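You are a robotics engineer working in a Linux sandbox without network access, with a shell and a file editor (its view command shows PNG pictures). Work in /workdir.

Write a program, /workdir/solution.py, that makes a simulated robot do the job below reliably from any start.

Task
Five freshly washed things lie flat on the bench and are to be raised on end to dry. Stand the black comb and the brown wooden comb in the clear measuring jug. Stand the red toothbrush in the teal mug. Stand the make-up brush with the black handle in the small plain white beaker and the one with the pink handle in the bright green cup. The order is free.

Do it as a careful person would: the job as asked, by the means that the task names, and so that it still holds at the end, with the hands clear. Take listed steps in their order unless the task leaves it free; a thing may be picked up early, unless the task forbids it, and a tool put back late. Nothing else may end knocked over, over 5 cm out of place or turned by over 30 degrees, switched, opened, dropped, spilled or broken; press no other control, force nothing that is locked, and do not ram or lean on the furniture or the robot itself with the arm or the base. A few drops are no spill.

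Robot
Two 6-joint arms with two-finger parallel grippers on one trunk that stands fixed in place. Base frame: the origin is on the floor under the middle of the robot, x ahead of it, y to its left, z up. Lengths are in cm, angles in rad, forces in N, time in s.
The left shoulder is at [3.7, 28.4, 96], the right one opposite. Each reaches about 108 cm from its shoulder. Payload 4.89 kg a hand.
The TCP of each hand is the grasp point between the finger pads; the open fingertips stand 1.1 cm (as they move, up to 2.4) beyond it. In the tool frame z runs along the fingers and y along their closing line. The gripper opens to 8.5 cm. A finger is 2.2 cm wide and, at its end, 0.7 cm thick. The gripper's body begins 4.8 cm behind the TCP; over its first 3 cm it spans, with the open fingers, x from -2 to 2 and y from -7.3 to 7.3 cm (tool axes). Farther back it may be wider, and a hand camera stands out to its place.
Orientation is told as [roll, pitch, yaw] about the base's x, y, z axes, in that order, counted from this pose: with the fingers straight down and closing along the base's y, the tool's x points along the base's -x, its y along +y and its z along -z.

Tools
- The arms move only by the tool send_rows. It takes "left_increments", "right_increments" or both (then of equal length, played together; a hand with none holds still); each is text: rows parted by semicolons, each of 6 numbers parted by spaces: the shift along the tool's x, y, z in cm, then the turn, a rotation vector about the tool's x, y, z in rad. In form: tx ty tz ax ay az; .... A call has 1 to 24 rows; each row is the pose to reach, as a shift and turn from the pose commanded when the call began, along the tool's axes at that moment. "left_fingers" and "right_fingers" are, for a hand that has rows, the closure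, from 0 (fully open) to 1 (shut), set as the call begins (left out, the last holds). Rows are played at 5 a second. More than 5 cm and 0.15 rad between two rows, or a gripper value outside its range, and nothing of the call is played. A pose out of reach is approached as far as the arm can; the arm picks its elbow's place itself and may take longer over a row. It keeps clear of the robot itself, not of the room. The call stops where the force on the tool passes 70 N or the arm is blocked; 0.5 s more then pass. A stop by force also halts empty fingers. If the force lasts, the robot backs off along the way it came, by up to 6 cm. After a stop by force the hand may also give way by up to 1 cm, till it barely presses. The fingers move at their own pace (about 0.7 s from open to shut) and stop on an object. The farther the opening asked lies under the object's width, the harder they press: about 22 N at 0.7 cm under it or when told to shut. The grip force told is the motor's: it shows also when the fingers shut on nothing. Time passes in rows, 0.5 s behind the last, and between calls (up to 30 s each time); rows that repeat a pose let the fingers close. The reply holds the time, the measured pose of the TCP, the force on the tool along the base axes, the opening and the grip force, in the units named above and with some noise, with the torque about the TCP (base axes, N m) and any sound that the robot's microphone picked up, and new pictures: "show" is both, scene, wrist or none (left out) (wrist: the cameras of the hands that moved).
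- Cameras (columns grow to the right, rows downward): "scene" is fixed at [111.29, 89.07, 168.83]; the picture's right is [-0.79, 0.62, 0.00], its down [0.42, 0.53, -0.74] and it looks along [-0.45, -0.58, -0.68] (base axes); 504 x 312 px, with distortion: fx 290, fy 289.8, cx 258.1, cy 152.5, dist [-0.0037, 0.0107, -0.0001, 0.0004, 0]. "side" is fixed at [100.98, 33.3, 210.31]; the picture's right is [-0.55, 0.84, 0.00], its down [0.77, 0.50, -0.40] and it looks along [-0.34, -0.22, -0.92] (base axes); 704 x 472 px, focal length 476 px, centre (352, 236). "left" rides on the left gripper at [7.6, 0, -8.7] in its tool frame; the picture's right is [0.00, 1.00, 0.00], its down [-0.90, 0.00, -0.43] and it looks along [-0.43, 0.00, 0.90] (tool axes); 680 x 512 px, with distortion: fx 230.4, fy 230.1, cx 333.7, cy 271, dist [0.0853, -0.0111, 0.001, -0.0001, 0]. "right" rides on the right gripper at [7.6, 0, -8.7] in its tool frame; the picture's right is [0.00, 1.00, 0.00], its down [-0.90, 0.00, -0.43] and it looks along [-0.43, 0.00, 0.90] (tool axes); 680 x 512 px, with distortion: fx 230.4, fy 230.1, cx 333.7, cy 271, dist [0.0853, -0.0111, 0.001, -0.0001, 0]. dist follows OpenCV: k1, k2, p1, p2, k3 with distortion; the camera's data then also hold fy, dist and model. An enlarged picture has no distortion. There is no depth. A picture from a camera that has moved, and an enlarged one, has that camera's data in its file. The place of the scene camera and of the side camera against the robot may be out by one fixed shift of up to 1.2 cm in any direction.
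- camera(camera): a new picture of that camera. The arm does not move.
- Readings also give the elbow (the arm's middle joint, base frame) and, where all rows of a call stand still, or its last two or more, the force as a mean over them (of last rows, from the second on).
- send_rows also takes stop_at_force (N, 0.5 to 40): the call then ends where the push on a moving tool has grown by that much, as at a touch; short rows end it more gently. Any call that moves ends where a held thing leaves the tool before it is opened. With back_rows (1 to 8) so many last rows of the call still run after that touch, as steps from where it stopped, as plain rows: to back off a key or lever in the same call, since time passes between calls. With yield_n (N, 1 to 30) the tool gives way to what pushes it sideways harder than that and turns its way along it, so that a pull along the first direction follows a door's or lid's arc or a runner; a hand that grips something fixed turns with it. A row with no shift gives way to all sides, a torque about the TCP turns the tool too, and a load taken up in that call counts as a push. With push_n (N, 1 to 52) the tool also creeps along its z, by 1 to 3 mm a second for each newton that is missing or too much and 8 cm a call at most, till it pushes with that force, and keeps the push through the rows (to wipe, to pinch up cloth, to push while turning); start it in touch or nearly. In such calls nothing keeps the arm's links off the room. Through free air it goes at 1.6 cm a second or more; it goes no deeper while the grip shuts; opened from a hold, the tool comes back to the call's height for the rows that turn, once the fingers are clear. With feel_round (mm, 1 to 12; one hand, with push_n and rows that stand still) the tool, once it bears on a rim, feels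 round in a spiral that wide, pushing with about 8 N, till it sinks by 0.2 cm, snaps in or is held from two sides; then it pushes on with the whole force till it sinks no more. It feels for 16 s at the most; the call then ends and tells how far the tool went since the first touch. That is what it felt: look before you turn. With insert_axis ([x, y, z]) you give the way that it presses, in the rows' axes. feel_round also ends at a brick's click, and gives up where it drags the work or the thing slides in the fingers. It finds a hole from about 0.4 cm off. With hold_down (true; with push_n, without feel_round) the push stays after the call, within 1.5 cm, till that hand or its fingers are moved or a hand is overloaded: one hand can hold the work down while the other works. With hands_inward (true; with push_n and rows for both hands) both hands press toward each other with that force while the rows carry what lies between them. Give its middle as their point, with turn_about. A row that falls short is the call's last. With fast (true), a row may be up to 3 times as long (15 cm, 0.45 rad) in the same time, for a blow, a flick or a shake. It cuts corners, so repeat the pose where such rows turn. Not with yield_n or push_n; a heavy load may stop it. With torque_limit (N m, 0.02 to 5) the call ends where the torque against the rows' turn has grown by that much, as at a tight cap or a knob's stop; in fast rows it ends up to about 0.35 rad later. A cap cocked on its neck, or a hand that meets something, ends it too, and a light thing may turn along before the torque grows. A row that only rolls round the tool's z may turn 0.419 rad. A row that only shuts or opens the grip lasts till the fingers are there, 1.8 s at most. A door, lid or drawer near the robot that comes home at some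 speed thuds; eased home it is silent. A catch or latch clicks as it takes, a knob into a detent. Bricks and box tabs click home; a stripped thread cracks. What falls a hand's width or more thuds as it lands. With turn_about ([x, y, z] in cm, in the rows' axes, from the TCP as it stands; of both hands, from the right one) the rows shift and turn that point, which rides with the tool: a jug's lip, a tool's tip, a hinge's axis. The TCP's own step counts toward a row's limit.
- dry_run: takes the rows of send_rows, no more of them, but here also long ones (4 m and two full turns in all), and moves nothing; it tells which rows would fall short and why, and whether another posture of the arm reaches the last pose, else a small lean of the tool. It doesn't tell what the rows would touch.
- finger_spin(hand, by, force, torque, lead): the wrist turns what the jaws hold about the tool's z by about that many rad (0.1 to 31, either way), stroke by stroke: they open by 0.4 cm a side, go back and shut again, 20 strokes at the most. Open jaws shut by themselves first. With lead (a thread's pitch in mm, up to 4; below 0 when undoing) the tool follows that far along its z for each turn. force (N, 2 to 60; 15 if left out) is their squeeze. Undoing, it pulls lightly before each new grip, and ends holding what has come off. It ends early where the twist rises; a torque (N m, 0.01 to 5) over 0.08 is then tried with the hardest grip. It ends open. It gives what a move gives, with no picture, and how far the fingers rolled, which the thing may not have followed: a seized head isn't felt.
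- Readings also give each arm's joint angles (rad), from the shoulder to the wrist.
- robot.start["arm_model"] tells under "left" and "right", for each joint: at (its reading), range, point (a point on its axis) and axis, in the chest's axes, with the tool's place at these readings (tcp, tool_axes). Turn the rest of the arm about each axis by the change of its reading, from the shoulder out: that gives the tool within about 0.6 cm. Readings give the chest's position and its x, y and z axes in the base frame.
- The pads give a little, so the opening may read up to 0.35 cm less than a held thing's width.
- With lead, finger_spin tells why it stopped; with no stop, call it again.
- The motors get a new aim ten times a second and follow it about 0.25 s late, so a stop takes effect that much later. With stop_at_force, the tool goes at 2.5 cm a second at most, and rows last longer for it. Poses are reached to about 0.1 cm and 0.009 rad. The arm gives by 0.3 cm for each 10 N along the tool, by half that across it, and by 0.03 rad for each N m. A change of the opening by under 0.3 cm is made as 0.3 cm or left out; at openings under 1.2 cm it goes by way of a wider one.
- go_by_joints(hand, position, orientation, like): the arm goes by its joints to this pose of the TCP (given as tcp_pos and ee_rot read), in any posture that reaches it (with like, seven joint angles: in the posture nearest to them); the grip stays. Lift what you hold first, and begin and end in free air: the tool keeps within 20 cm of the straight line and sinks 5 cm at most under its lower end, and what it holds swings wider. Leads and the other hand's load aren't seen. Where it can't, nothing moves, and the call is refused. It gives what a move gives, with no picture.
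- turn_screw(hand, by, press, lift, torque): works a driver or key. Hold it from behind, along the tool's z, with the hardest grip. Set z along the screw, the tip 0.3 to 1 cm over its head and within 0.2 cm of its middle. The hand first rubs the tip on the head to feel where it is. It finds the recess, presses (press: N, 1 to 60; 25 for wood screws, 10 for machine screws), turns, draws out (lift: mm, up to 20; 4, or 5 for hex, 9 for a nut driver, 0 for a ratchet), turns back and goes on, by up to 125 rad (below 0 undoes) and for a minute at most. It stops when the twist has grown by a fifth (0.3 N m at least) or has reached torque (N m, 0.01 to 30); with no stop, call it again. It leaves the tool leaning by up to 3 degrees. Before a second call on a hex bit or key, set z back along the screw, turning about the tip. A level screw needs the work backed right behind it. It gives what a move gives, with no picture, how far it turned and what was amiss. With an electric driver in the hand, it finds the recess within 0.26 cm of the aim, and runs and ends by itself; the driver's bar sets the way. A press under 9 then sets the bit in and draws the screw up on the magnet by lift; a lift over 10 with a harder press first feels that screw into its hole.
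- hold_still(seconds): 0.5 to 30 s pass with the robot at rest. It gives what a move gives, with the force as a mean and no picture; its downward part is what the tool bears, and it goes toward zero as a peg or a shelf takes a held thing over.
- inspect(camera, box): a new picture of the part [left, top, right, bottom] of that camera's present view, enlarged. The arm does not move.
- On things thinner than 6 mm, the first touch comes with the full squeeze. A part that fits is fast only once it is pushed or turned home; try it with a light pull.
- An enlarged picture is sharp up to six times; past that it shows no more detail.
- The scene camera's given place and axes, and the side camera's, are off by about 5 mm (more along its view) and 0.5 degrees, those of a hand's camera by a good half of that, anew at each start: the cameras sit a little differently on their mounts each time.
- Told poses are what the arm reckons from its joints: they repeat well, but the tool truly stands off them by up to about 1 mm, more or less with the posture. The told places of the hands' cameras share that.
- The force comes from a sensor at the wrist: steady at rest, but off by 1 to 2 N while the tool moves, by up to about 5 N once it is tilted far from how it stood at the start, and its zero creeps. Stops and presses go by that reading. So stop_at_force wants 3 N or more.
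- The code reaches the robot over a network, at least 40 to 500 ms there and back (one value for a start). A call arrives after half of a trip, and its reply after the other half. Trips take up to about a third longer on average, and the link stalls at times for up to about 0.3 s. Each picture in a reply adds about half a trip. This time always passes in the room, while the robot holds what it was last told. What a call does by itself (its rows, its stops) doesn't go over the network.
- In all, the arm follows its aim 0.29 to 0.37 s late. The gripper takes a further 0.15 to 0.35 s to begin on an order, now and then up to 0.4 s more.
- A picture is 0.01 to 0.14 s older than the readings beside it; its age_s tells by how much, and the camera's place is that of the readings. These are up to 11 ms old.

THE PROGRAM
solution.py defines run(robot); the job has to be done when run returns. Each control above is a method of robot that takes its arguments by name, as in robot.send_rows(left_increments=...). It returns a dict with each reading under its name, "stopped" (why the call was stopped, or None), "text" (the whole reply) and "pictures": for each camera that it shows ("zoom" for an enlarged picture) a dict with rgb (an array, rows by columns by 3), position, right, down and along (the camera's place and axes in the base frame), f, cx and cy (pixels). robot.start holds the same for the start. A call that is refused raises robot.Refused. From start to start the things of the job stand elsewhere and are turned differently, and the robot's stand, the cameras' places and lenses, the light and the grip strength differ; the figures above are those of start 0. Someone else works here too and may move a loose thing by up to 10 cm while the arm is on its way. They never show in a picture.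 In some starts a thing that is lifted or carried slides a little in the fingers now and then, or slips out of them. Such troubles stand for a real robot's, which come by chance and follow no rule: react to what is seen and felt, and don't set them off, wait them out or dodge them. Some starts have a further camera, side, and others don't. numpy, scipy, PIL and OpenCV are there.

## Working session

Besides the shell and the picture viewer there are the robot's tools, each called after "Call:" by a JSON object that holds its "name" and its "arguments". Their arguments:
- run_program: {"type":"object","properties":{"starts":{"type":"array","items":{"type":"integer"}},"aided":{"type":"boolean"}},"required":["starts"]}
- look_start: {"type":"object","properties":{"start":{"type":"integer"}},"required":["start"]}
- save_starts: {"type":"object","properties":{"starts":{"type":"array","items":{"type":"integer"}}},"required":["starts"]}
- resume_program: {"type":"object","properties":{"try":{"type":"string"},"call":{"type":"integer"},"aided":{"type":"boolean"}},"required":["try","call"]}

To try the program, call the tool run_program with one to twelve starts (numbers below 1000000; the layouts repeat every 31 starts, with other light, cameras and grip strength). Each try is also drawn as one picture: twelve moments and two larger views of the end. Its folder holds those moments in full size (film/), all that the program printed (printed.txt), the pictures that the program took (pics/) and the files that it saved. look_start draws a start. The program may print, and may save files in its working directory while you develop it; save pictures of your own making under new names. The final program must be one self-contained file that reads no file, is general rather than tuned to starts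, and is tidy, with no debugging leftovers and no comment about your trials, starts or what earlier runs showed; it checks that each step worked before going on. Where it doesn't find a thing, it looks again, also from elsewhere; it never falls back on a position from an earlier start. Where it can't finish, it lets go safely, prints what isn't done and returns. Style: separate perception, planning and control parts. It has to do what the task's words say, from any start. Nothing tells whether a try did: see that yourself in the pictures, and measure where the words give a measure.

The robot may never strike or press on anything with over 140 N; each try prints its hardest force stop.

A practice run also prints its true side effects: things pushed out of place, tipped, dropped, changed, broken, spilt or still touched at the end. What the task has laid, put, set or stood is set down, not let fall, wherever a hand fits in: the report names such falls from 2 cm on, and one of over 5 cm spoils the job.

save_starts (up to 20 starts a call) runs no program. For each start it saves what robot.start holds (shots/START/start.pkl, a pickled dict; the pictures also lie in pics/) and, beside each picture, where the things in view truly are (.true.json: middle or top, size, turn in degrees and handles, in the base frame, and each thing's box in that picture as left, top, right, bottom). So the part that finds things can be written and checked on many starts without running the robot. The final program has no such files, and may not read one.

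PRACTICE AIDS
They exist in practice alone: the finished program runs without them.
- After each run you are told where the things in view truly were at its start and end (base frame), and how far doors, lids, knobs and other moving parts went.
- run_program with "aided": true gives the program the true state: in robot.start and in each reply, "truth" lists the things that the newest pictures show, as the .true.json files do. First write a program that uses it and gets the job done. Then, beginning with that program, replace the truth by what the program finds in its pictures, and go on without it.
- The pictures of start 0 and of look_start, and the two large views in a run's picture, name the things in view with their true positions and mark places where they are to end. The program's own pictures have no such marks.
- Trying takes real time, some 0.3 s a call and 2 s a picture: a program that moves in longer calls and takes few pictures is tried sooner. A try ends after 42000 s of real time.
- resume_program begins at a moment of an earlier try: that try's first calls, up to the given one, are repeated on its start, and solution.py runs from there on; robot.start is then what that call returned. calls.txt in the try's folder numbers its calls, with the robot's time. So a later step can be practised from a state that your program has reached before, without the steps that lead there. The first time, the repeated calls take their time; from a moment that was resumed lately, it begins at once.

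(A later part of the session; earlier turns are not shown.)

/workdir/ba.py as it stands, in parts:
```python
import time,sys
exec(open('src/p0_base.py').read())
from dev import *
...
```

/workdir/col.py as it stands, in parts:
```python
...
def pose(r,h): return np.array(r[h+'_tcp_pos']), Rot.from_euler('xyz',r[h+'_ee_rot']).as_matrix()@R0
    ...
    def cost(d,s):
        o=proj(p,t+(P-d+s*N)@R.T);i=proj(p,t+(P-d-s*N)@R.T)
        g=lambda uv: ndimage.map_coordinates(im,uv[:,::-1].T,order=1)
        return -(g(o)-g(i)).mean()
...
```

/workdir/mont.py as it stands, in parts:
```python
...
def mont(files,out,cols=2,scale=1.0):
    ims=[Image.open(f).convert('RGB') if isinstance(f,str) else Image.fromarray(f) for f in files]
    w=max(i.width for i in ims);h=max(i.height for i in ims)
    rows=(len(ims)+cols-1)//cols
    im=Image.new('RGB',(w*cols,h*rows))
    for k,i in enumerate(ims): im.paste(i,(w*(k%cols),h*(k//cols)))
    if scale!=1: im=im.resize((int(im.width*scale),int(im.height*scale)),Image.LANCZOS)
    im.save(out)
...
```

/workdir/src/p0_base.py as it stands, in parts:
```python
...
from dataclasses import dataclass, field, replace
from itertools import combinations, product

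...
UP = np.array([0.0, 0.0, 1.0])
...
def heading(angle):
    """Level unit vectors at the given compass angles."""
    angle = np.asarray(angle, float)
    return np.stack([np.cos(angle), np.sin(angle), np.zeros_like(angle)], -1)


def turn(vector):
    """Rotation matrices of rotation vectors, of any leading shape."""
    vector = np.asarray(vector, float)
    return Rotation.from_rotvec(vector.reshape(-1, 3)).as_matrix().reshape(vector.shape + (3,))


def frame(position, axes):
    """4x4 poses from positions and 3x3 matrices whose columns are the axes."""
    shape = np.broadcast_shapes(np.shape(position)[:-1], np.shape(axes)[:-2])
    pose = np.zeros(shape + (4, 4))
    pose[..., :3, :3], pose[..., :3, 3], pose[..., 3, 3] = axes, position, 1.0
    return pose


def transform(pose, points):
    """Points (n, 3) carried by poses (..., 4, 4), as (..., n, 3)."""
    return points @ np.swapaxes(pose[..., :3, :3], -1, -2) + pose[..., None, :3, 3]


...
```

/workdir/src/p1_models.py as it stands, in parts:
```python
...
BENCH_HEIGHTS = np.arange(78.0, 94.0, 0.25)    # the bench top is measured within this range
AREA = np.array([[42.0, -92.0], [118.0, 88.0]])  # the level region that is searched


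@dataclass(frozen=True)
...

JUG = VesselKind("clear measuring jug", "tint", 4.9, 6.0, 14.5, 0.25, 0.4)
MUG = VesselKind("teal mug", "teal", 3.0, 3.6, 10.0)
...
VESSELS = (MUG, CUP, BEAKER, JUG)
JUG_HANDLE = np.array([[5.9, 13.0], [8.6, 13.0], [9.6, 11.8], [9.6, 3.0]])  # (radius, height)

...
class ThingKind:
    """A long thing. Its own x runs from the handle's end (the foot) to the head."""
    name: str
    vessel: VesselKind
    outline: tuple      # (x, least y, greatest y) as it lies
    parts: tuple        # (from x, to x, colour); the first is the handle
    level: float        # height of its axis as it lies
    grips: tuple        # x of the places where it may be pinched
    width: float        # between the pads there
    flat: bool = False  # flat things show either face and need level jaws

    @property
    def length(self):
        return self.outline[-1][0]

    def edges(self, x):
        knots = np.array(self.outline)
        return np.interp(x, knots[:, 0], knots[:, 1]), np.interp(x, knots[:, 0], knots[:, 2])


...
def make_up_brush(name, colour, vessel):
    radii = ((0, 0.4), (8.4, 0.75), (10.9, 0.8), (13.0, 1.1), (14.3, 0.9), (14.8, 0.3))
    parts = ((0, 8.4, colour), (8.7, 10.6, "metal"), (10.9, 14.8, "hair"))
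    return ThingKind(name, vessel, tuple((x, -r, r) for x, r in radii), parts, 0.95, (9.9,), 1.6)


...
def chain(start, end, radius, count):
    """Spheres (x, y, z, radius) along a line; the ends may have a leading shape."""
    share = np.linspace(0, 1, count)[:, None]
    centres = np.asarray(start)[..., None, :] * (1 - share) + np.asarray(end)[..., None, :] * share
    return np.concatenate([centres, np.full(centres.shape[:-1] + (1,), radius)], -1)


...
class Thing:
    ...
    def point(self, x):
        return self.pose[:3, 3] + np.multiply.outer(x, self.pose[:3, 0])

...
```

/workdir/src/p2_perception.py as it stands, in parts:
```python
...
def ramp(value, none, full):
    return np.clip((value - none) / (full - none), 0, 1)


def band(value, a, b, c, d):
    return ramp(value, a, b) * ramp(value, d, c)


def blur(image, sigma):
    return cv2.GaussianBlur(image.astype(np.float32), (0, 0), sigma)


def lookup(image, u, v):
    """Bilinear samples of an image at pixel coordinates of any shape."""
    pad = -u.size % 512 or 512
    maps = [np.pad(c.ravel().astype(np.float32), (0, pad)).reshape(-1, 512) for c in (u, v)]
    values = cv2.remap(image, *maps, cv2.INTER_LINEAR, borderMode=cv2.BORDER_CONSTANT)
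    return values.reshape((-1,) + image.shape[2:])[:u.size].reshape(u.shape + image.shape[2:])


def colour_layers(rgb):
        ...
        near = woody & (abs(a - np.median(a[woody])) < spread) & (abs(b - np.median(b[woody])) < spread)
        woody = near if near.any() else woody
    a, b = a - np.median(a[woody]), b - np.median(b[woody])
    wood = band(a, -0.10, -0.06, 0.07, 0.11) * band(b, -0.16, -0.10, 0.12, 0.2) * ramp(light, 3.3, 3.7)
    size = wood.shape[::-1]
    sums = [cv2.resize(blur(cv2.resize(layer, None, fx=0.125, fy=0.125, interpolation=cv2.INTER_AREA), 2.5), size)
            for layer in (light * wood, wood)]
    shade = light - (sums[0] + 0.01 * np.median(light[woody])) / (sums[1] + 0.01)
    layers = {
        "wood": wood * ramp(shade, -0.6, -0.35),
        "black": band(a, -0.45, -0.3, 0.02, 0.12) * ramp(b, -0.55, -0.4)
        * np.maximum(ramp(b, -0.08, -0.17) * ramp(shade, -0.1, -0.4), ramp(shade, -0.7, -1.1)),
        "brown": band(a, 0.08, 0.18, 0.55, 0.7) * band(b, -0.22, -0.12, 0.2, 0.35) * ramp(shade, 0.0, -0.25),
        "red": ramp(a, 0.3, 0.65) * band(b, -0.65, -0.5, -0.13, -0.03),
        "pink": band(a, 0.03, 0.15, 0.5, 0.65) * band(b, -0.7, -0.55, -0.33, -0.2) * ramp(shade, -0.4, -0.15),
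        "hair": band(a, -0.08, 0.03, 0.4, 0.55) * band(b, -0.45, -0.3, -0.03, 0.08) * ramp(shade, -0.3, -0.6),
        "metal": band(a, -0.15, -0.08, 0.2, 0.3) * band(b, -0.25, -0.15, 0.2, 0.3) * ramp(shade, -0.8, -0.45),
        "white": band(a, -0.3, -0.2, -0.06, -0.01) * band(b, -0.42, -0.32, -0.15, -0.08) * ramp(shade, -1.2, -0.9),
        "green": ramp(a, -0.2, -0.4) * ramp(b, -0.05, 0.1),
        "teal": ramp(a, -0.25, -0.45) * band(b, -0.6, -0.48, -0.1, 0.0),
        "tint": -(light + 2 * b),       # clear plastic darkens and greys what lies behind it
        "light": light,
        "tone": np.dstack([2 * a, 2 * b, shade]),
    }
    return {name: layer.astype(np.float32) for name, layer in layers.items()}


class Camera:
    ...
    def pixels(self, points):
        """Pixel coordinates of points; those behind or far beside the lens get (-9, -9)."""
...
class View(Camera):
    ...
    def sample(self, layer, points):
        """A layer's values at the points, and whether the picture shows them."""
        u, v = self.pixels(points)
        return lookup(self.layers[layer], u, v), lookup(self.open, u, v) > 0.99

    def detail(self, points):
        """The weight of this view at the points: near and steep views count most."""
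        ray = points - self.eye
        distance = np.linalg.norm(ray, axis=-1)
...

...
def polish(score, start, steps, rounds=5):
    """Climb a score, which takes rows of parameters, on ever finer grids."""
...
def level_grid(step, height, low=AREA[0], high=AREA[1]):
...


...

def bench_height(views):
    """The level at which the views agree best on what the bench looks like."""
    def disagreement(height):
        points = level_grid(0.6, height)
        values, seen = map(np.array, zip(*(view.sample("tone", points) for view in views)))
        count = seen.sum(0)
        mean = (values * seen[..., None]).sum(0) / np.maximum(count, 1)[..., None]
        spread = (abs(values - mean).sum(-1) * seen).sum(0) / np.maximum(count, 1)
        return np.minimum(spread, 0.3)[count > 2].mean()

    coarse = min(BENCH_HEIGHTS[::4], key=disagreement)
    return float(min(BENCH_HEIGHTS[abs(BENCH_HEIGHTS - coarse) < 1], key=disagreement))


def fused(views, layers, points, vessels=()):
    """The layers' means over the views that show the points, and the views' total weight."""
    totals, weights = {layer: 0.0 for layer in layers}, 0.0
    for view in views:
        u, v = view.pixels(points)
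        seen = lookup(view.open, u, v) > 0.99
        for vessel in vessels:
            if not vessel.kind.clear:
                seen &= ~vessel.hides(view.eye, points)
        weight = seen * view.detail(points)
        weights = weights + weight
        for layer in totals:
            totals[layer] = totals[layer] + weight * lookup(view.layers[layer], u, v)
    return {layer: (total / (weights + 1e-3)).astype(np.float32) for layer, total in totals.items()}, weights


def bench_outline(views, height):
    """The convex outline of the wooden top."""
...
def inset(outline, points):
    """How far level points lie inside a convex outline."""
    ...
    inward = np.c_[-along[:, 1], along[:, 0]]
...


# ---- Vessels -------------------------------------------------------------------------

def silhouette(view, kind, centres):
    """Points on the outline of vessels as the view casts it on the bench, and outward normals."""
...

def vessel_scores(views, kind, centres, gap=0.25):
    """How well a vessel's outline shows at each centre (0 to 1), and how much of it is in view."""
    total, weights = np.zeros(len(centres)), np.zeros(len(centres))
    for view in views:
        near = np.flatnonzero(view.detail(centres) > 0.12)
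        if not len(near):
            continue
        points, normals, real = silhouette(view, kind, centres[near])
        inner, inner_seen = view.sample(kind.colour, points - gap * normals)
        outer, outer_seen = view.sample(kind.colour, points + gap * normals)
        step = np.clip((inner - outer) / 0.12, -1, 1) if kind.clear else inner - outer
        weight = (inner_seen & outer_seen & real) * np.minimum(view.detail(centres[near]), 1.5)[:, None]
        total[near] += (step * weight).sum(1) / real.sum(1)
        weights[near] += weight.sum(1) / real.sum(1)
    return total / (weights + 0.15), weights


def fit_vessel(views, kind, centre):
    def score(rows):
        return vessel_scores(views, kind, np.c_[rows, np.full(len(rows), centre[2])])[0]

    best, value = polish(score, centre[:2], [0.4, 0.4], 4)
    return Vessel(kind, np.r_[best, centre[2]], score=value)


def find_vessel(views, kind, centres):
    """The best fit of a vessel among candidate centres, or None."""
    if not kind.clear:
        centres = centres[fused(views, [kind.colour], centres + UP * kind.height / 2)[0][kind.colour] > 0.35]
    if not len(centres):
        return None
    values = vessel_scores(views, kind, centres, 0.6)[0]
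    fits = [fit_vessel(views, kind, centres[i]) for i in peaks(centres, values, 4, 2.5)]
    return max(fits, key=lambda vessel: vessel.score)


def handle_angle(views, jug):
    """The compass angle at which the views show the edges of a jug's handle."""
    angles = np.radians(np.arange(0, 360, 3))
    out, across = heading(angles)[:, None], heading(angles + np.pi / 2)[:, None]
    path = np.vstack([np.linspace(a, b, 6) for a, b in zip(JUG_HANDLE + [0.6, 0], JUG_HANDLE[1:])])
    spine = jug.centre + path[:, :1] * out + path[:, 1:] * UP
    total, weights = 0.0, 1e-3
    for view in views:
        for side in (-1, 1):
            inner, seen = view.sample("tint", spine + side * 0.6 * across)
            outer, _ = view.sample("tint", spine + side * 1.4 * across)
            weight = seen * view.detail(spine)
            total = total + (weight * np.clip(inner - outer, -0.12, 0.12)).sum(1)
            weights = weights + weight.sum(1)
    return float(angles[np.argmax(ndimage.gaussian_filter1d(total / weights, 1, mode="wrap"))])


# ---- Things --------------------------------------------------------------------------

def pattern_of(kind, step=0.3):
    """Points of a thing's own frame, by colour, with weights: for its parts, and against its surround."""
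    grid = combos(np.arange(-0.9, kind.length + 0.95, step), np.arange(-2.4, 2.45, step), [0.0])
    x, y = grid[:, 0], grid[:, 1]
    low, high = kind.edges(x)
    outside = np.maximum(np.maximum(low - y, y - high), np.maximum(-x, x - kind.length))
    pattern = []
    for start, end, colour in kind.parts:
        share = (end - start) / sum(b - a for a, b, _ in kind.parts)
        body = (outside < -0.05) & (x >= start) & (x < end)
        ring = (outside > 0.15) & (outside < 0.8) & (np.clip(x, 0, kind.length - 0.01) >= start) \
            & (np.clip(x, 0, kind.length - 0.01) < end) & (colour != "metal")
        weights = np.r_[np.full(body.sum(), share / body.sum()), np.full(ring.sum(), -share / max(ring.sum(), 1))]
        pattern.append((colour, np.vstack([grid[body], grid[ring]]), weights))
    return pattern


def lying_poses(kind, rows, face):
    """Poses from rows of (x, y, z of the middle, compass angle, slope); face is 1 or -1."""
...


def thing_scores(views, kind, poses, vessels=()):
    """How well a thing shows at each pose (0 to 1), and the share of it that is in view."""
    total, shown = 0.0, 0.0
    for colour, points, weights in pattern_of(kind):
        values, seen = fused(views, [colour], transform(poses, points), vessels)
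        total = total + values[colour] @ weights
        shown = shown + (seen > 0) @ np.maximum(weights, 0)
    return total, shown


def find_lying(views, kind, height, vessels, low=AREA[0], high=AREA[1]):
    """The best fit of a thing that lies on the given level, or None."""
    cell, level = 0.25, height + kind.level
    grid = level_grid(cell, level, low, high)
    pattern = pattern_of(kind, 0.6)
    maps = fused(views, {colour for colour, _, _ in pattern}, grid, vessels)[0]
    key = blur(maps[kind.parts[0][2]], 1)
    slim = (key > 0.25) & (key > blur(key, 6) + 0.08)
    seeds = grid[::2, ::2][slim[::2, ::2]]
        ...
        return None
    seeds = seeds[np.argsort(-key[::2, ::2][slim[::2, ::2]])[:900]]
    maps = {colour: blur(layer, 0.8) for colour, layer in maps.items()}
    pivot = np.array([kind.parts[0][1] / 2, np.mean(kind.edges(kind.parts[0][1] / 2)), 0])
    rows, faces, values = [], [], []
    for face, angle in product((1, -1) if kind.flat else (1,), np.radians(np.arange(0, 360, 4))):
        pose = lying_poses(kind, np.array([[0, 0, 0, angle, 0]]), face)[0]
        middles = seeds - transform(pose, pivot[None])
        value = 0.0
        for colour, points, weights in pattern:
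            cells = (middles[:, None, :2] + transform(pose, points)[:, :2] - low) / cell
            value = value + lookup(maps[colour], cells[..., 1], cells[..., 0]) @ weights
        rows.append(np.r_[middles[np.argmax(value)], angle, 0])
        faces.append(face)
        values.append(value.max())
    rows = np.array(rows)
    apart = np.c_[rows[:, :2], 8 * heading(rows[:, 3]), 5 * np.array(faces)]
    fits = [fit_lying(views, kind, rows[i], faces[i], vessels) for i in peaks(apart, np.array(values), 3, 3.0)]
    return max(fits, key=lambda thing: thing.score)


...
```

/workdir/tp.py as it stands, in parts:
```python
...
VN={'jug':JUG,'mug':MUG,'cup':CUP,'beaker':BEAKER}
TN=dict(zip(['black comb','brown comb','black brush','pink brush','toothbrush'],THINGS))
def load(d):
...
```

View /workdir/m1.png

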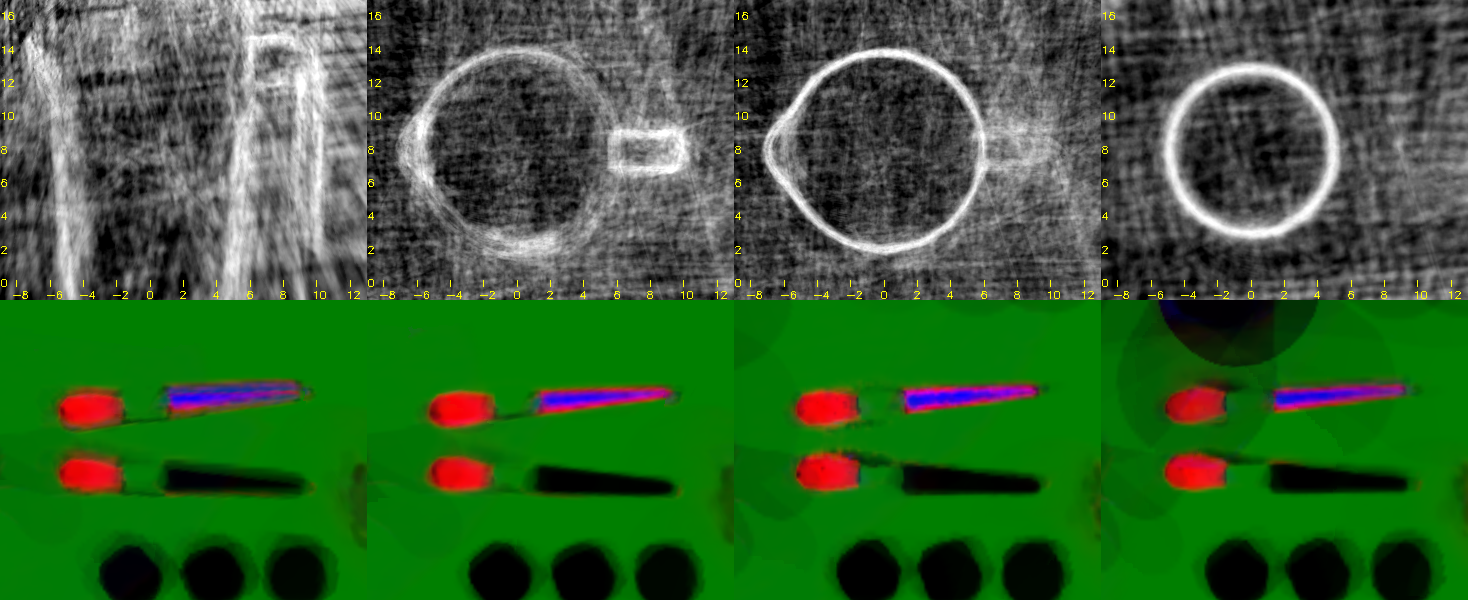

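```bash
cd /workdir; python3 - <<'E'
import re
p='src/p2_perception.py';s=open(p).read()
def rep(a,b):
    global s
    assert a in s,a
    s=s.replace(a,b)
rep('''ramp(shade, -0.1, -0.4), ramp(shade, -0.7, -1.1)),''','''ramp(shade, -0.1, -0.4), ramp(shade, -0.4, -0.8)),''')
rep('''"hair": band(a, -0.08, 0.03, 0.4, 0.55)''','''"hair": band(a, -0.03, 0.07, 0.4, 0.55)''')
rep('''        "light": light,
''','''        "edge": np.minimum(np.hypot(*np.gradient(light)) / 0.03, 1),
''')
rep('''        step = np.clip((inner - outer) / 0.12, -1, 1) if kind.clear else inner - outer
''','''        step = inner - outer
        if kind.clear:
            through = view.sample("metal", points - 2 * gap * normals)[0]
            step = np.clip(step / 0.12, -1, 1) * (0.3 + 0.7 * through)
''')
i=s.index('def handle_angle');j=s.index('# ---- Things')
s=s[:i]+'''def handle_angle(views, jug):
    """The compass angle at which the views show the edges of a jug's handle and, opposite, its spout."""
    (inner, top), _, (outer, _), (_, bottom) = JUG_HANDLE
    rim, height = jug.kind.rim, jug.kind.height
    lines = [([inner + 0.5, 1.1, top], [outer, 1.1, top], [0, 0.7, 0], 8),
             ([outer + 0.4, 0.8, top], [outer + 0.4, 0, top], [0.7, 0, 0], 2),
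             ([outer, 1.0, top - 2], [outer, 0.9, bottom + 1], [0, 0.7, 0], 6),
             ([-rim - 1.0, 0.3, height], [-rim - 0.3, 1.9, height], [-0.6, 0.3, 0], 4)]
    points = np.vstack([chain(a, b, 0, count)[:, :3] * [1, side, 1] for a, b, _, count in lines for side in (1, -1)])
    aside = np.vstack([np.tile(off, (count, 1)) * [1, side, 1] for _, _, off, count in lines for side in (1, -1)])
    angles = np.radians(np.arange(0, 360, 2))
    poses = frame(jug.centre, turn(angles[:, None] * UP))
    on, off = transform(poses, points), transform(poses, points + aside)
    total, weights = 0.0, 1e-3
    for view in views:
        edge, seen = view.sample("edge", on)
        weight = seen * np.minimum(view.detail(on), 1.5)
        plain = 0.2 + 0.8 * view.sample("metal", off)[0]
        total = total + (weight * plain * (edge - view.sample("edge", off)[0])).sum(1)
        weights = weights + weight.sum(1)
    jug.hs = ndimage.gaussian_filter1d(total / weights, 1, mode="wrap")
    return float(angles[np.argmax(jug.hs)])


'''+s[j:]
i=s.index('def bench_height');j=s.index('def fused')
s=s[:i]+'''def bench_height(views):
    """The level at which the views agree best on the grain of the wood."""
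    def agreement(height):
        points = level_grid(0.5, height)
        grain, seen = map(np.array, zip(*(view.sample("grain", points) for view in views)))
        grain = grain * seen
        return (grain.sum(0) ** 2 - (grain ** 2).sum(0)).sum() / (grain ** 2 * (seen.sum(0) - 1)).sum()

    coarse = max(BENCH_HEIGHTS[::4], key=agreement)
    return float(max(BENCH_HEIGHTS[abs(BENCH_HEIGHTS - coarse) < 1], key=agreement))


'''+s[j:]
rep('''        "tone":''','''        "grain": np.clip(blur(light, 1.2) - blur(light, 5), -0.05, 0.05) * cv2.erode(wood, np.ones((9, 9))),
        "tone":''')
i=s.index('def thing_scores');j=s.index('def find_lying')
s=s[:i]+'''def joint_score(parts):
    """One score from those of a thing's parts: every part has to fit."""
    return np.exp(np.log(np.maximum(parts, 0) + 0.05).mean(0)) - 0.05


def thing_scores(views, kind, poses, vessels=()):
    """How well a thing shows at each pose (0 to 1), and the share of it that is in view."""
    parts, shown = [], []
    for colour, points, weights in pattern_of(kind):
        values, seen = fused(views, [colour], transform(poses, points), vessels)
        parts.append(values[colour] @ weights)
        shown.append((seen > 0) @ np.maximum(weights, 0))
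    return joint_score(parts), np.min(shown, 0)


'''+s[j:]
rep('''        share = (end - start) / sum(b - a for a, b, _ in kind.parts)
''','')
rep('''np.full(body.sum(), share / body.sum()), np.full(ring.sum(), -share / max(ring.sum(), 1))]''','''np.full(body.sum(), 1 / body.sum()), np.full(ring.sum(), -1 / max(ring.sum(), 1))]''')
rep('''        value = 0.0
        for colour''','''        parts = []
        for colour''')
rep('''            value = value + lookup(maps[colour], cells[..., 1], cells[..., 0]) @ weights
''','''            parts.append(lookup(maps[colour], cells[..., 1], cells[..., 0]) @ weights)
        value = joint_score(parts)
''')
rep("def pattern_of","@cache\ndef pattern_of")
open(p,'w').write(s)
p='src/p0_base.py';s=open(p).read()
rep("from itertools","from functools import cache\nfrom itertools");open(p,'w').write(s)
p='src/p1_models.py';s=open(p).read()
rep("4.9, 6.0, 14.5","4.9, 5.95, 14.5");rep("[[5.9, 13.0], [8.6, 13.0], [9.6, 11.8], [9.6, 3.0]]","[[5.9, 13.0], [8.8, 13.0], [9.6, 12.4], [9.6, 3.0]]");open(p,'w').write(s)
E
cat > t3.py <<'E'
exec(open('tp.py').read().split("if __name__")[0])
for d in sorted(glob.glob('runs/00[45]*')):
    views,th,log=load(d);z=bench_height(views);ol=bench_outline(views,86)
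    g=level_grid(.8,86).reshape(-1,3);g=g[inset(ol,g)>1];s=f'{d[5:]} {z}';vs=[]
    for n,k in VN.items():
        v=find_vessel(views,k,g);f=find_vessel(views,k,g[np.linalg.norm(g[:,:2]-th[n]['xy'],axis=1)>7]);vs.append(v)
        s+=f' {n} {v.score:.2f}/{f.score if f else 0:.2f} e{np.linalg.norm(v.centre[:2]-th[n]["xy"]):.1f}'
        if n=='jug':
            h=handle_angle(views,v);far=np.cos(np.radians(np.arange(0,360,2))-th[n]['yaw'])<.9
            s+=' h%.0f %.2f/%.2f'%(np.degrees((h-th[n]['yaw']+np.pi)%(2*np.pi)-np.pi),v.hs.max(),v.hs[far].max())
    print(s);s='    '
    for n,k in TN.items():
        o=find_lying(views,k,86,vs);a=o.pose[:3,0]
        s+=f' {o.score:.2f} e{np.linalg.norm(o.point(k.length/2)[:2]-th[n]["xy"]):.1f} {np.degrees((np.arctan2(a[1],a[0])-th[n]["yaw"]+np.pi)%(2*np.pi)-np.pi):.0f}'
        if '005' in d and ('pink' in n or 'tooth' in n):
            r=np.r_[o.point(k.length/2),np.arctan2(a[1],a[0]),0]
            b,_=polish(lambda R:thing_scores(views,k,lying_poses(k,R,1),vs)[0],r,[.1,.1,.2,.01,.02],2);s+=f' z{b[2]:.2f} sl{b[4]:.3f}'
        s+=' |'
    print(s)
E
python3 t3.py
```

```text
004_start1 86.25 jug 0.70/0.19 e0.1 h1 0.14/0.06 mug 0.71/0.12 e0.3 cup 0.76/0.03 e0.2 beaker 0.58/0.17 e0.2
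     0.91 e0.2 0 | 0.95 e0.3 -0 | 0.77 e0.1 1 | 0.82 e0.0 3 | 0.67 e0.2 -1 |
004_start10 86.0 jug 0.64/0.23 e0.1 h-1 0.08/0.06 mug 0.74/0.13 e0.2 cup 0.78/0.05 e0.1 beaker 0.36/0.16 e0.2
     0.76 e0.2 -1 | 0.98 e0.2 -0 | 0.84 e0.3 1 | 0.85 e0.4 2 | 0.85 e0.2 0 |
004_start13 86.25 jug 0.49/0.26 e0.0 h2 0.08/0.05 mug 0.82/0.12 e0.1 cup 0.67/0.00 e0.1 beaker 0.55/0.20 e0.1
     0.94 e0.2 -1 | 0.97 e0.0 -0 | 0.82 e0.1 1 | 0.81 e0.1 3 | 0.74 e0.3 1 |
004_start20 86.25 jug 0.69/0.25 e0.1 h0 0.25/0.09 mug 0.69/0.15 e0.1 cup 0.71/0.04 e0.1 beaker 0.62/0.16 e0.1
     0.94 e0.1 -1 | 0.99 e0.1 -1 | 0.77 e0.2 0 | 0.85 e0.2 2 | 0.72 e0.2 -0 |
004_start25 86.25 jug 0.63/0.19 e0.2 h-2 0.08/0.04 mug 0.67/0.16 e0.2 cup 0.63/0.04 e0.3 beaker 0.45/0.18 e0.3
     0.91 e0.3 -0 | 0.98 e0.3 -0 | 0.76 e0.5 1 | 0.81 e0.3 2 | 0.58 e0.3 1 |
004_start26 86.25 jug 0.50/0.21 e0.2 h102 0.08/0.08 mug 0.69/0.14 e0.1 cup 0.74/0.03 e0.1 beaker 0.70/0.16 e0.1
     0.96 e0.2 0 | 0.97 e0.2 -0 | 0.71 e0.2 1 | 0.83 e0.3 2 | 0.62 e0.5 0 |
004_start29 86.25 jug 0.60/0.29 e0.2 h0 0.23/0.07 mug 0.68/0.16 e0.2 cup 0.67/0.00 e0.3 beaker 0.64/0.29 e0.1
     0.82 e0.3 -0 | 0.94 e0.4 0 | 0.81 e0.3 1 | 0.85 e0.2 2 | 0.67 e0.3 1 |
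004_start7 86.0 jug 0.64/0.25 e0.0 h-1 0.16/0.05 mug 0.74/0.15 e0.2 cup 0.76/0.03 e0.1 beaker 0.68/0.17 e0.1
     0.97 e0.0 0 | 0.97 e0.2 -0 | 0.84 e0.2 1 | 0.86 e0.3 1 | 0.86 e0.2 -0 |
005_start32 86.25 jug 0.67/0.32 e0.1 h-1 0.11/0.05 mug 0.62/0.20 e0.1 cup 0.69/0.00 e0.1 beaker 0.55/0.32 e0.1
     0.84 e0.1 0 | 0.94 e0.1 -0 | 0.80 e0.1 1 | 0.82 e0.2 2 z87.15 sl0.060 | 0.66 e0.2 0 z86.75 sl0.050 |
005_start38 86.25 jug 0.64/0.34 e0.1 h1 0.09/0.04 mug 0.63/0.26 e0.1 cup 0.68/0.04 e0.1 beaker 0.63/0.26 e0.1
     0.93 e0.1 1 | 0.97 e0.1 -0 | 0.82 e0.0 1 | 0.82 e0.2 2 z87.05 sl0.030 | 0.83 e0.2 -1 z86.45 sl0.040 |
005_start41 85.75 jug 0.66/0.32 e0.3 h-1 0.15/0.05 mug 0.71/0.22 e0.3 cup 0.74/0.00 e0.2 beaker 0.32/0.26 e0.3
     0.94 e0.3 -0 | 0.98 e0.4 -0 | 0.75 e0.3 1 | 0.78 e0.2 3 z86.65 sl0.050 | 0.65 e0.1 0 z86.35 sl0.070 |
005_start44 86.0 jug 0.46/0.46 e0.2 h0 0.07/0.06 mug 0.70/0.20 e0.1 cup 0.77/0.00 e0.1 beaker 0.57/0.29 e0.2
     0.79 e0.2 -0 | 0.96 e0.2 -0 | 0.78 e0.1 1 | 0.80 e0.2 2 z86.75 sl0.070 | 0.85 e0.3 1 z86.35 sl0.020 |
005_start57 86.0 jug 0.54/0.36 e0.2 h-2 0.08/0.06 mug 0.75/0.20 e0.1 cup 0.70/0.00 e0.1 beaker 0.58/0.27 e0.1
     0.81 e0.1 0 | 0.98 e0.1 0 | 0.78 e0.2 1 | 0.84 e0.3 2 z86.85 sl0.070 | 0.53 e0.4 -0 z86.35 sl0.090 |
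005_start61 86.25 jug 0.66/0.40 e0.1 h0 0.09/0.05 mug 0.66/0.20 e0.1 cup 0.76/0.00 e0.0 beaker 0.69/0.28 e0.0
     0.84 e0.2 -0 | 0.98 e0.3 -1 | 0.82 e0.2 1 | 0.84 e0.1 2 z87.05 sl0.050 | 0.76 e0.5 -1 z86.35 sl0.060 |
```

```bash
cd /workdir; cat > t2.py <<'E'
exec(open('tp.py').read().split("if __name__")[0])
A={};out=[]
for d in sorted(glob.glob('runs/00[45]*')):
    views,th,log=load(d); c=np.r_[th['jug']['xy'],86]
    F,Z=np.meshgrid(np.radians(np.arange(-180,180,.5)),np.arange(16,-1,-.08))
    P=c+heading(F+th['jug']['yaw'])*(4.9+Z/14.5)[...,None]+Z[...,None]*UP
    m=fused(views,['edge','brown','tone'],P)[0]
    for k in m: A[k]=A.get(k,0)+m[k]/14
    if '44' in d or 't26' in d: out.append(np.dstack([np.clip(m['edge']*255,0,255).astype('u1')]*3)); out.append(np.dstack([np.clip(m['tone'][...,0]*600+128,0,255).astype('u1')]*3))
for m in (A['edge'],A['tone'][...,0]):
    m=(m-np.percentile(m,1))/(np.percentile(m,99.8)-np.percentile(m,1));im=np.dstack([np.clip(m*255,0,255).astype('u1')]*3).copy()
    for r in range(-150,180,30): cv2.putText(im,str(r),((r+180)*2-8,210),0,.35,(255,255,0))
    for z in range(0,17,2): cv2.putText(im,str(z),(0,int((16-z)/.08)+3),0,.35,(255,255,0))
    out.append(im)
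mont(out,'m1.png',2)
E
python3 t2.py
```

```text
Traceback (most recent call last):
  File "/workdir/t2.py", line 7, in <module>
    m=fused(views,['edge','brown','tone'],P)[0]
      ~~~~~^^^^^^^^^^^^^^^^^^^^^^^^^^^^^^^^^
  File "<string>", line 201, in fused
ValueError: operands could not be broadcast together with shapes (213,720) (213,720,3) 
```

View /workdir/m1.png

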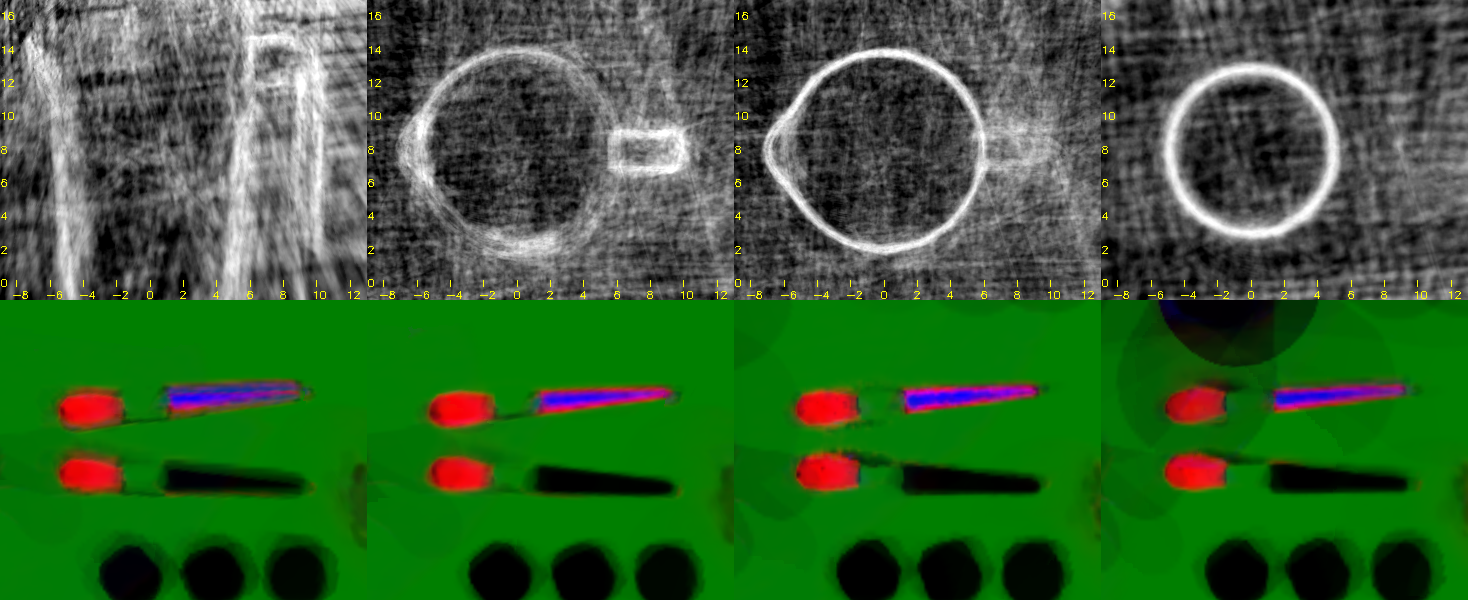

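```bash
cd /workdir; cat > t2.py <<'E'
exec(open('tp.py').read().split("if __name__")[0])
A=0;out=[]
def relief(views,z,ol):
    g=level_grid(.5,z); H=np.arange(.5,24,.75)
    free=[];cost=[]
    for h in H:
        P=g+h*UP
        n=np.zeros(g.shape[:2],'f4');w=n.copy();s1=np.zeros(g.shape,'f4');vals=[]
        for v in views:
            j=np.flatnonzero(abs(g[0,:,1]-v.eye[1])<48);j=slice(j[0],j[-1]+1)
            u,vv=v.pixels(P[:,j]);seen=lookup(v.open,u,vv)>.99
            t=lookup(v.layers['tone'],u,vv)
            n[:,j]+=seen;w[:,j]+=seen*lookup(v.layers['wood'],u,vv);s1[:,j]+=t*seen[...,None];vals.append((j,t,seen))
        m=s1/np.maximum(n,1)[...,None];c=np.zeros_like(n)
        for j,t,seen in vals: c[:,j]+=seen*np.minimum(abs(t-m[:,j]).sum(-1),1.0)
        free.append((w>=1.5)|(w>.4*n)|(n<2));cost.append(blur(c/np.maximum(n-1,1),1.0))
    free=np.array(free);cost=np.array(cost)
    solid=~free
    frac=np.cumsum(solid,0)/np.arange(1,len(H)+1)[:,None,None]
    hull=((solid&(frac>.7))*H[:,None,None]).max(0)
    c=np.where(H[:,None,None]<=hull,cost,9)
    best=c.min(0)
    st=((c<best+.04)*H[:,None,None]).max(0)*(hull>0)
    ins=inset(ol,g)>1
    return hull*ins,ndimage.median_filter(st,3)*ins
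for d in sorted(glob.glob('runs/00[45]*')):
    views,th,log=load(d); c=np.r_[th['jug']['xy'],86]
    F,Z=np.meshgrid(np.radians(np.arange(-180,180,1)),np.arange(13,3,-.1))
    P=c+heading(F+th['jug']['yaw'])*(4.9+Z/14.5)[...,None]+Z[...,None]*UP
    e=fused(views,['edge'],P)[0]['edge']
    A=A+e/14
    if d in('runs/005_start57','runs/005_start38'):
        t=time.time();hs=relief(views,86,bench_outline(views,86));print(time.time()-t)
        for h in hs:
            im=cv2.resize(cv2.applyColorMap(np.clip(h*255/20,0,255).astype('u1'),cv2.COLORMAP_TURBO)[...,::-1][20:],None,fx=2,fy=2,interpolation=0);out.append(im)
print((A.reshape(100,36,10).mean((0,2))*100).round())
print((A[:,60:120].reshape(20,5,60).mean((1,2))*100).round(),(A[:,240:300].reshape(20,5,60).mean((1,2))*100).round())
mont(out,'m1.png',2)
E
python3 t2.py
```

```text
0.8288702964782715
0.8514220714569092
[73. 69. 64. 60. 60. 63. 64. 74. 73. 82. 73. 64. 63. 62. 62. 64. 66. 64.
 64. 63. 62. 64. 64. 64. 66. 69. 69. 70. 69. 69. 71. 69. 69. 69. 72. 74.]
[76. 78. 73. 70. 70. 71. 74. 71. 68. 68. 69. 72. 74. 70. 69. 70. 70. 73.
 75. 73.] [74. 71. 69. 68. 67. 68. 69. 68. 68. 68. 67. 66. 67. 67. 68. 67. 68. 69.
 70. 70.]
```

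View /workdir/m1.png

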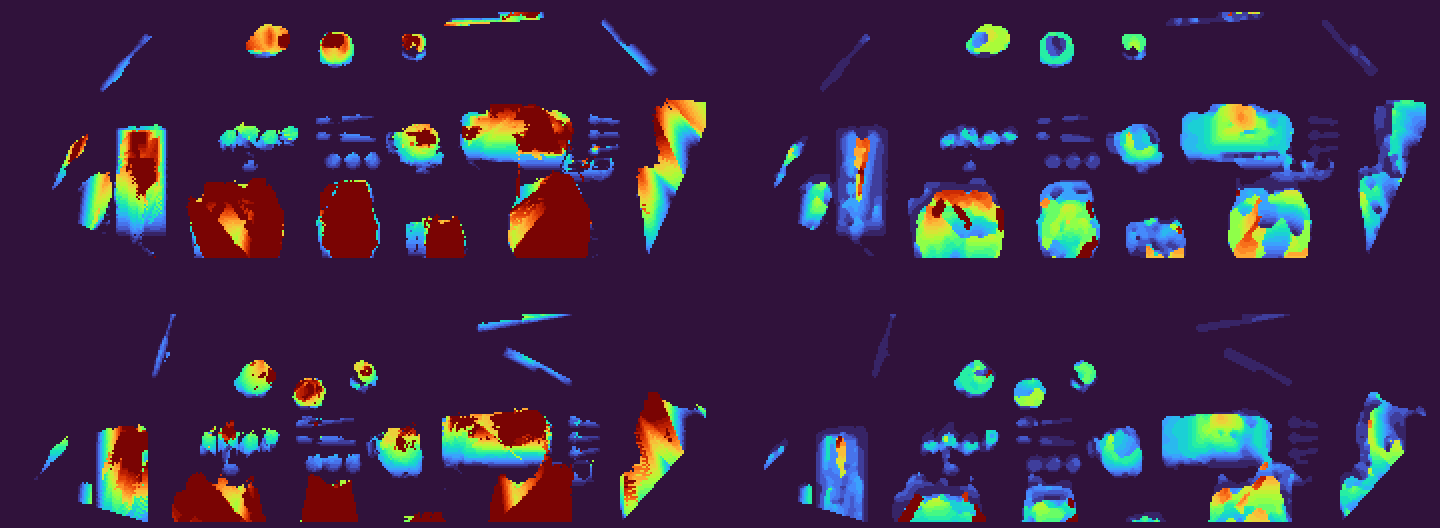

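```bash
cd /workdir; cat > ed.py <<'E'
class Ed:
    def __init__(s,p): s.p=f'/workdir/src/{p}.py'; s.s=open(s.p).read()
    def rep(s,a,b):
        assert s.s.count(a)==1,(s.s.count(a),a); s.s=s.s.replace(a,b); return s
    def between(s,a,b,new):
        i=s.s.index(a); j=s.s.index(b,i) if b else len(s.s); s.s=s.s[:i]+new+s.s[j:]; return s
    def __enter__(s): return s
    def __exit__(s,t,*a):
        if t is None: open(s.p,'w').write(s.s)
E
python3 - <<'E'
from ed import Ed
with Ed('p2_perception') as e:
    e.rep('''    layers = {
        "wood"''','''    slope = np.hypot(*np.gradient(light))
    layers = {
        "wood"''')
    e.rep('''np.minimum(np.hypot(*np.gradient(light)) / 0.03, 1),''','''np.minimum(slope / (4 * np.median(slope[woody]) + 1e-4), 1),''')
    e.between('def vessel_scores','def fit_vessel','''def outline_evidence(view, kind, centres, gap):
    """What one view says, point by point, about a vessel at each centre; and which points it shows."""
    points, normals, real = silhouette(view, kind, centres)
    inner, inner_seen = view.sample(kind.colour, points - gap * normals)
    outer, outer_seen = view.sample(kind.colour, points + gap * normals)
    seen = inner_seen & outer_seen & real
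    if not kind.clear:
        return inner - outer * (1 - 0.6 * inner * view.sample("edge", points)[0]), seen
    step = np.clip((inner - outer) / 0.12, -1, 1) * (0.3 + 0.7 * view.sample("metal", points - 2 * gap * normals)[0])
    out = np.tile(heading(np.linspace(0, 2 * np.pi, 18, endpoint=False)), (2, 1))
    radius, height = np.repeat([[kind.base, 0.2], [kind.rim - 0.1, kind.height]], 18, 0).T[..., None]
    circles = centres[:, None] + radius * out + height * UP
    edge, edge_seen = view.sample("edge", circles)
    beside = sum(view.sample("edge", circles + side * (gap + 0.35) * out)[0] for side in (-1, 1)) / 2
    return np.hstack([step, 1.5 * (edge - beside)]), np.hstack([seen, edge_seen])


def vessel_scores(views, kind, centres, gap=0.25):
    """How well a vessel shows at each centre (0 to 1), and the weight of the views that show it."""
    total, weights = np.zeros(len(centres)), np.zeros(len(centres))
    for view in views:
        detail = np.minimum(view.detail(centres), 1.5)
        near = np.flatnonzero(detail > 0.12)
        if len(near):
            evidence, seen = outline_evidence(view, kind, centres[near], gap)
            total[near] += detail[near] * (evidence * seen).mean(1)
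            weights[near] += detail[near] * seen.mean(1)
    return total / (weights + 0.2), weights


''')
    e.rep('''    if not kind.clear:
        centres = centres[fused(views, [kind.colour], centres + UP * kind.height / 2)[0][kind.colour] > 0.35]
''','''    if kind.clear:
        floor = centres[:, None] + 0.6 * kind.base * heading(np.arange(6))
        centres = centres[fused(views, ["metal"], floor)[0]["metal"].mean(1) > 0.5]
    else:
        centres = centres[fused(views, [kind.colour], centres + UP * kind.height / 2)[0][kind.colour] > 0.35]
''')
    e.rep('''    angles = np.radians(np.arange(0, 360, 2))
''','''    marks = np.array([[0.0, -np.interp(z, [0, height], [jug.kind.base, rim]), z] for z in np.linspace(4, 13, 12)])
    points = np.vstack([points, marks])
    aside = np.vstack([aside, np.resize([[3.2, 1.1, 0], [-3.2, 1.1, 0]], marks.shape)])
    angles = np.radians(np.arange(0, 360, 2))
''')
    e.rep('''# ---- Vessels ---''','''def relief(views, height, outline):
    """How high whatever stands on the bench rises over each cell of the level grid.

    A place is empty where the views see wood through it; of the rest of a column,
    the top is where the views agree best on its colour.
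    """
    ground, rises = level_grid(RELIEF_CELL, height), np.arange(0.5, 26, 0.75)[:, None, None]
    solid, misfit = [], []
    for rise in rises.ravel():
        tones, seen = np.zeros((len(views),) + ground.shape, np.float32), np.zeros((len(views),) + ground.shape[:2], bool)
        wood = np.zeros(ground.shape[:2], np.float32)
        for i, view in enumerate(views):
            near = abs(ground[0, :, 1] - view.eye[1]) < 48
            u, v = view.pixels(ground[:, near] + rise * UP)
            seen[i][:, near] = lookup(view.open, u, v) > 0.99
            tones[i][:, near] = lookup(view.layers["tone"], u, v)
            wood[:, near] += seen[i][:, near] * lookup(view.layers["wood"], u, v)
        count = seen.sum(0)
        mean = (tones * seen[..., None]).sum(0) / np.maximum(count, 1)[..., None]
        misfit.append(blur((seen * np.minimum(abs(tones - mean).sum(-1), 1)).sum(0) / np.maximum(count - 1, 1), 1))
        solid.append((wood < 1.5) & (wood <= 0.4 * count) & (count > 1))
    grounded = np.cumsum(solid, 0) > 0.7 * np.arange(1, len(rises) + 1)[:, None, None]
    misfit = np.where(rises <= ((solid & grounded) * rises).max(0), misfit, np.inf)
    tops = ((misfit < misfit.min(0) + 0.04) * rises).max(0)
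    return ndimage.median_filter(tops, 3) * (inset(outline, ground) > 1)


# ---- Vessels ---''')
    e.rep("rows.append(np.r_[middles[np.argmax(value)], angle, 0])","rows.append(np.r_[middles[np.argmax(value)], angle, kind.slope])")
with Ed('p1_models') as e:
    e.rep('''    flat: bool = False ''','''    slope: float = 0.0  # rise of its axis toward the head as it lies
    flat: bool = False ''')
    e.rep("parts, 0.95, (9.9,), 1.6)","parts, 0.85, (9.9,), 1.6, 0.055)")
    e.rep('''  # the level region that is searched
''','''  # the level region that is searched
RELIEF_CELL = 0.5
''')
E
sed -i 's/for n,k in TN.items():/for n,k in []:/; s/^    print(s)$//' t3.py; python3 t3.py
```

```text
004_start1 86.25 jug 0.59/0.15 e0.2 h1 0.14/0.07 mug 0.73/0.24 e0.3 cup 0.77/0.03 e0.1 beaker 0.65/0.27 e0.2
004_start10 86.0 jug 0.58/0.13 e0.1 h-1 0.07/0.06 mug 0.63/0.25 e0.2 cup 0.72/0.05 e0.1 beaker 0.51/0.39 e0.2
004_start13 86.25 jug 0.42/0.12 e0.0 h2 0.13/0.04 mug 0.78/0.24 e0.1 cup 0.70/0.00 e0.1 beaker 0.62/0.32 e0.1
004_start20 86.25 jug 0.58/0.12 e0.0 h0 0.23/0.07 mug 0.68/0.30 e0.1 cup 0.70/0.04 e0.0 beaker 0.64/0.36 e0.1
004_start25 86.25 jug 0.48/0.12 e0.3 h0 0.13/0.10 mug 0.68/0.21 e0.2 cup 0.66/0.03 e0.3 beaker 0.55/0.33 e0.3
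004_start26 86.25 jug 0.40/0.09 e0.1 h2 0.12/0.07 mug 0.69/0.24 e0.1 cup 0.73/0.03 e0.1 beaker 0.71/0.30 e0.1
004_start29 86.25 jug 0.52/0.13 e0.3 h0 0.19/0.08 mug 0.66/0.29 e0.2 cup 0.66/0.00 e0.3 beaker 0.69/0.37 e0.1
004_start7 86.0 jug 0.54/0.13 e0.0 h-1 0.22/0.07 mug 0.68/0.26 e0.2 cup 0.74/0.04 e0.0 beaker 0.63/0.38 e0.1
005_start32 86.25 jug 0.53/0.15 e0.1 h-1 0.10/0.06 mug 0.65/0.30 e0.1 cup 0.69/0.00 e0.1 beaker 0.60/0.38 e0.1
005_start38 86.25 jug 0.55/0.13 e0.1 h1 0.11/0.07 mug 0.63/0.34 e0.1 cup 0.64/0.04 e0.1 beaker 0.59/0.38 e0.1
005_start41 85.75 jug 0.55/0.15 e0.3 h-15 0.09/0.08 mug 0.70/0.30 e0.3 cup 0.74/0.00 e0.2 beaker 0.47/0.38 e0.3
005_start44 86.0 jug 0.41/0.26 e0.2 h2 0.10/0.06 mug 0.69/0.32 e0.1 cup 0.73/0.00 e0.1 beaker 0.60/0.37 e0.2
005_start57 86.0 jug 0.48/0.15 e0.2 h0 0.11/0.06 mug 0.71/0.29 e0.1 cup 0.71/0.00 e0.1 beaker 0.62/0.41 e0.1
005_start61 86.25 jug 0.58/0.22 e0.1 h0 0.10/0.05 mug 0.66/0.31 e0.1 cup 0.76/0.00 e0.0 beaker 0.70/0.39 e0.0
```

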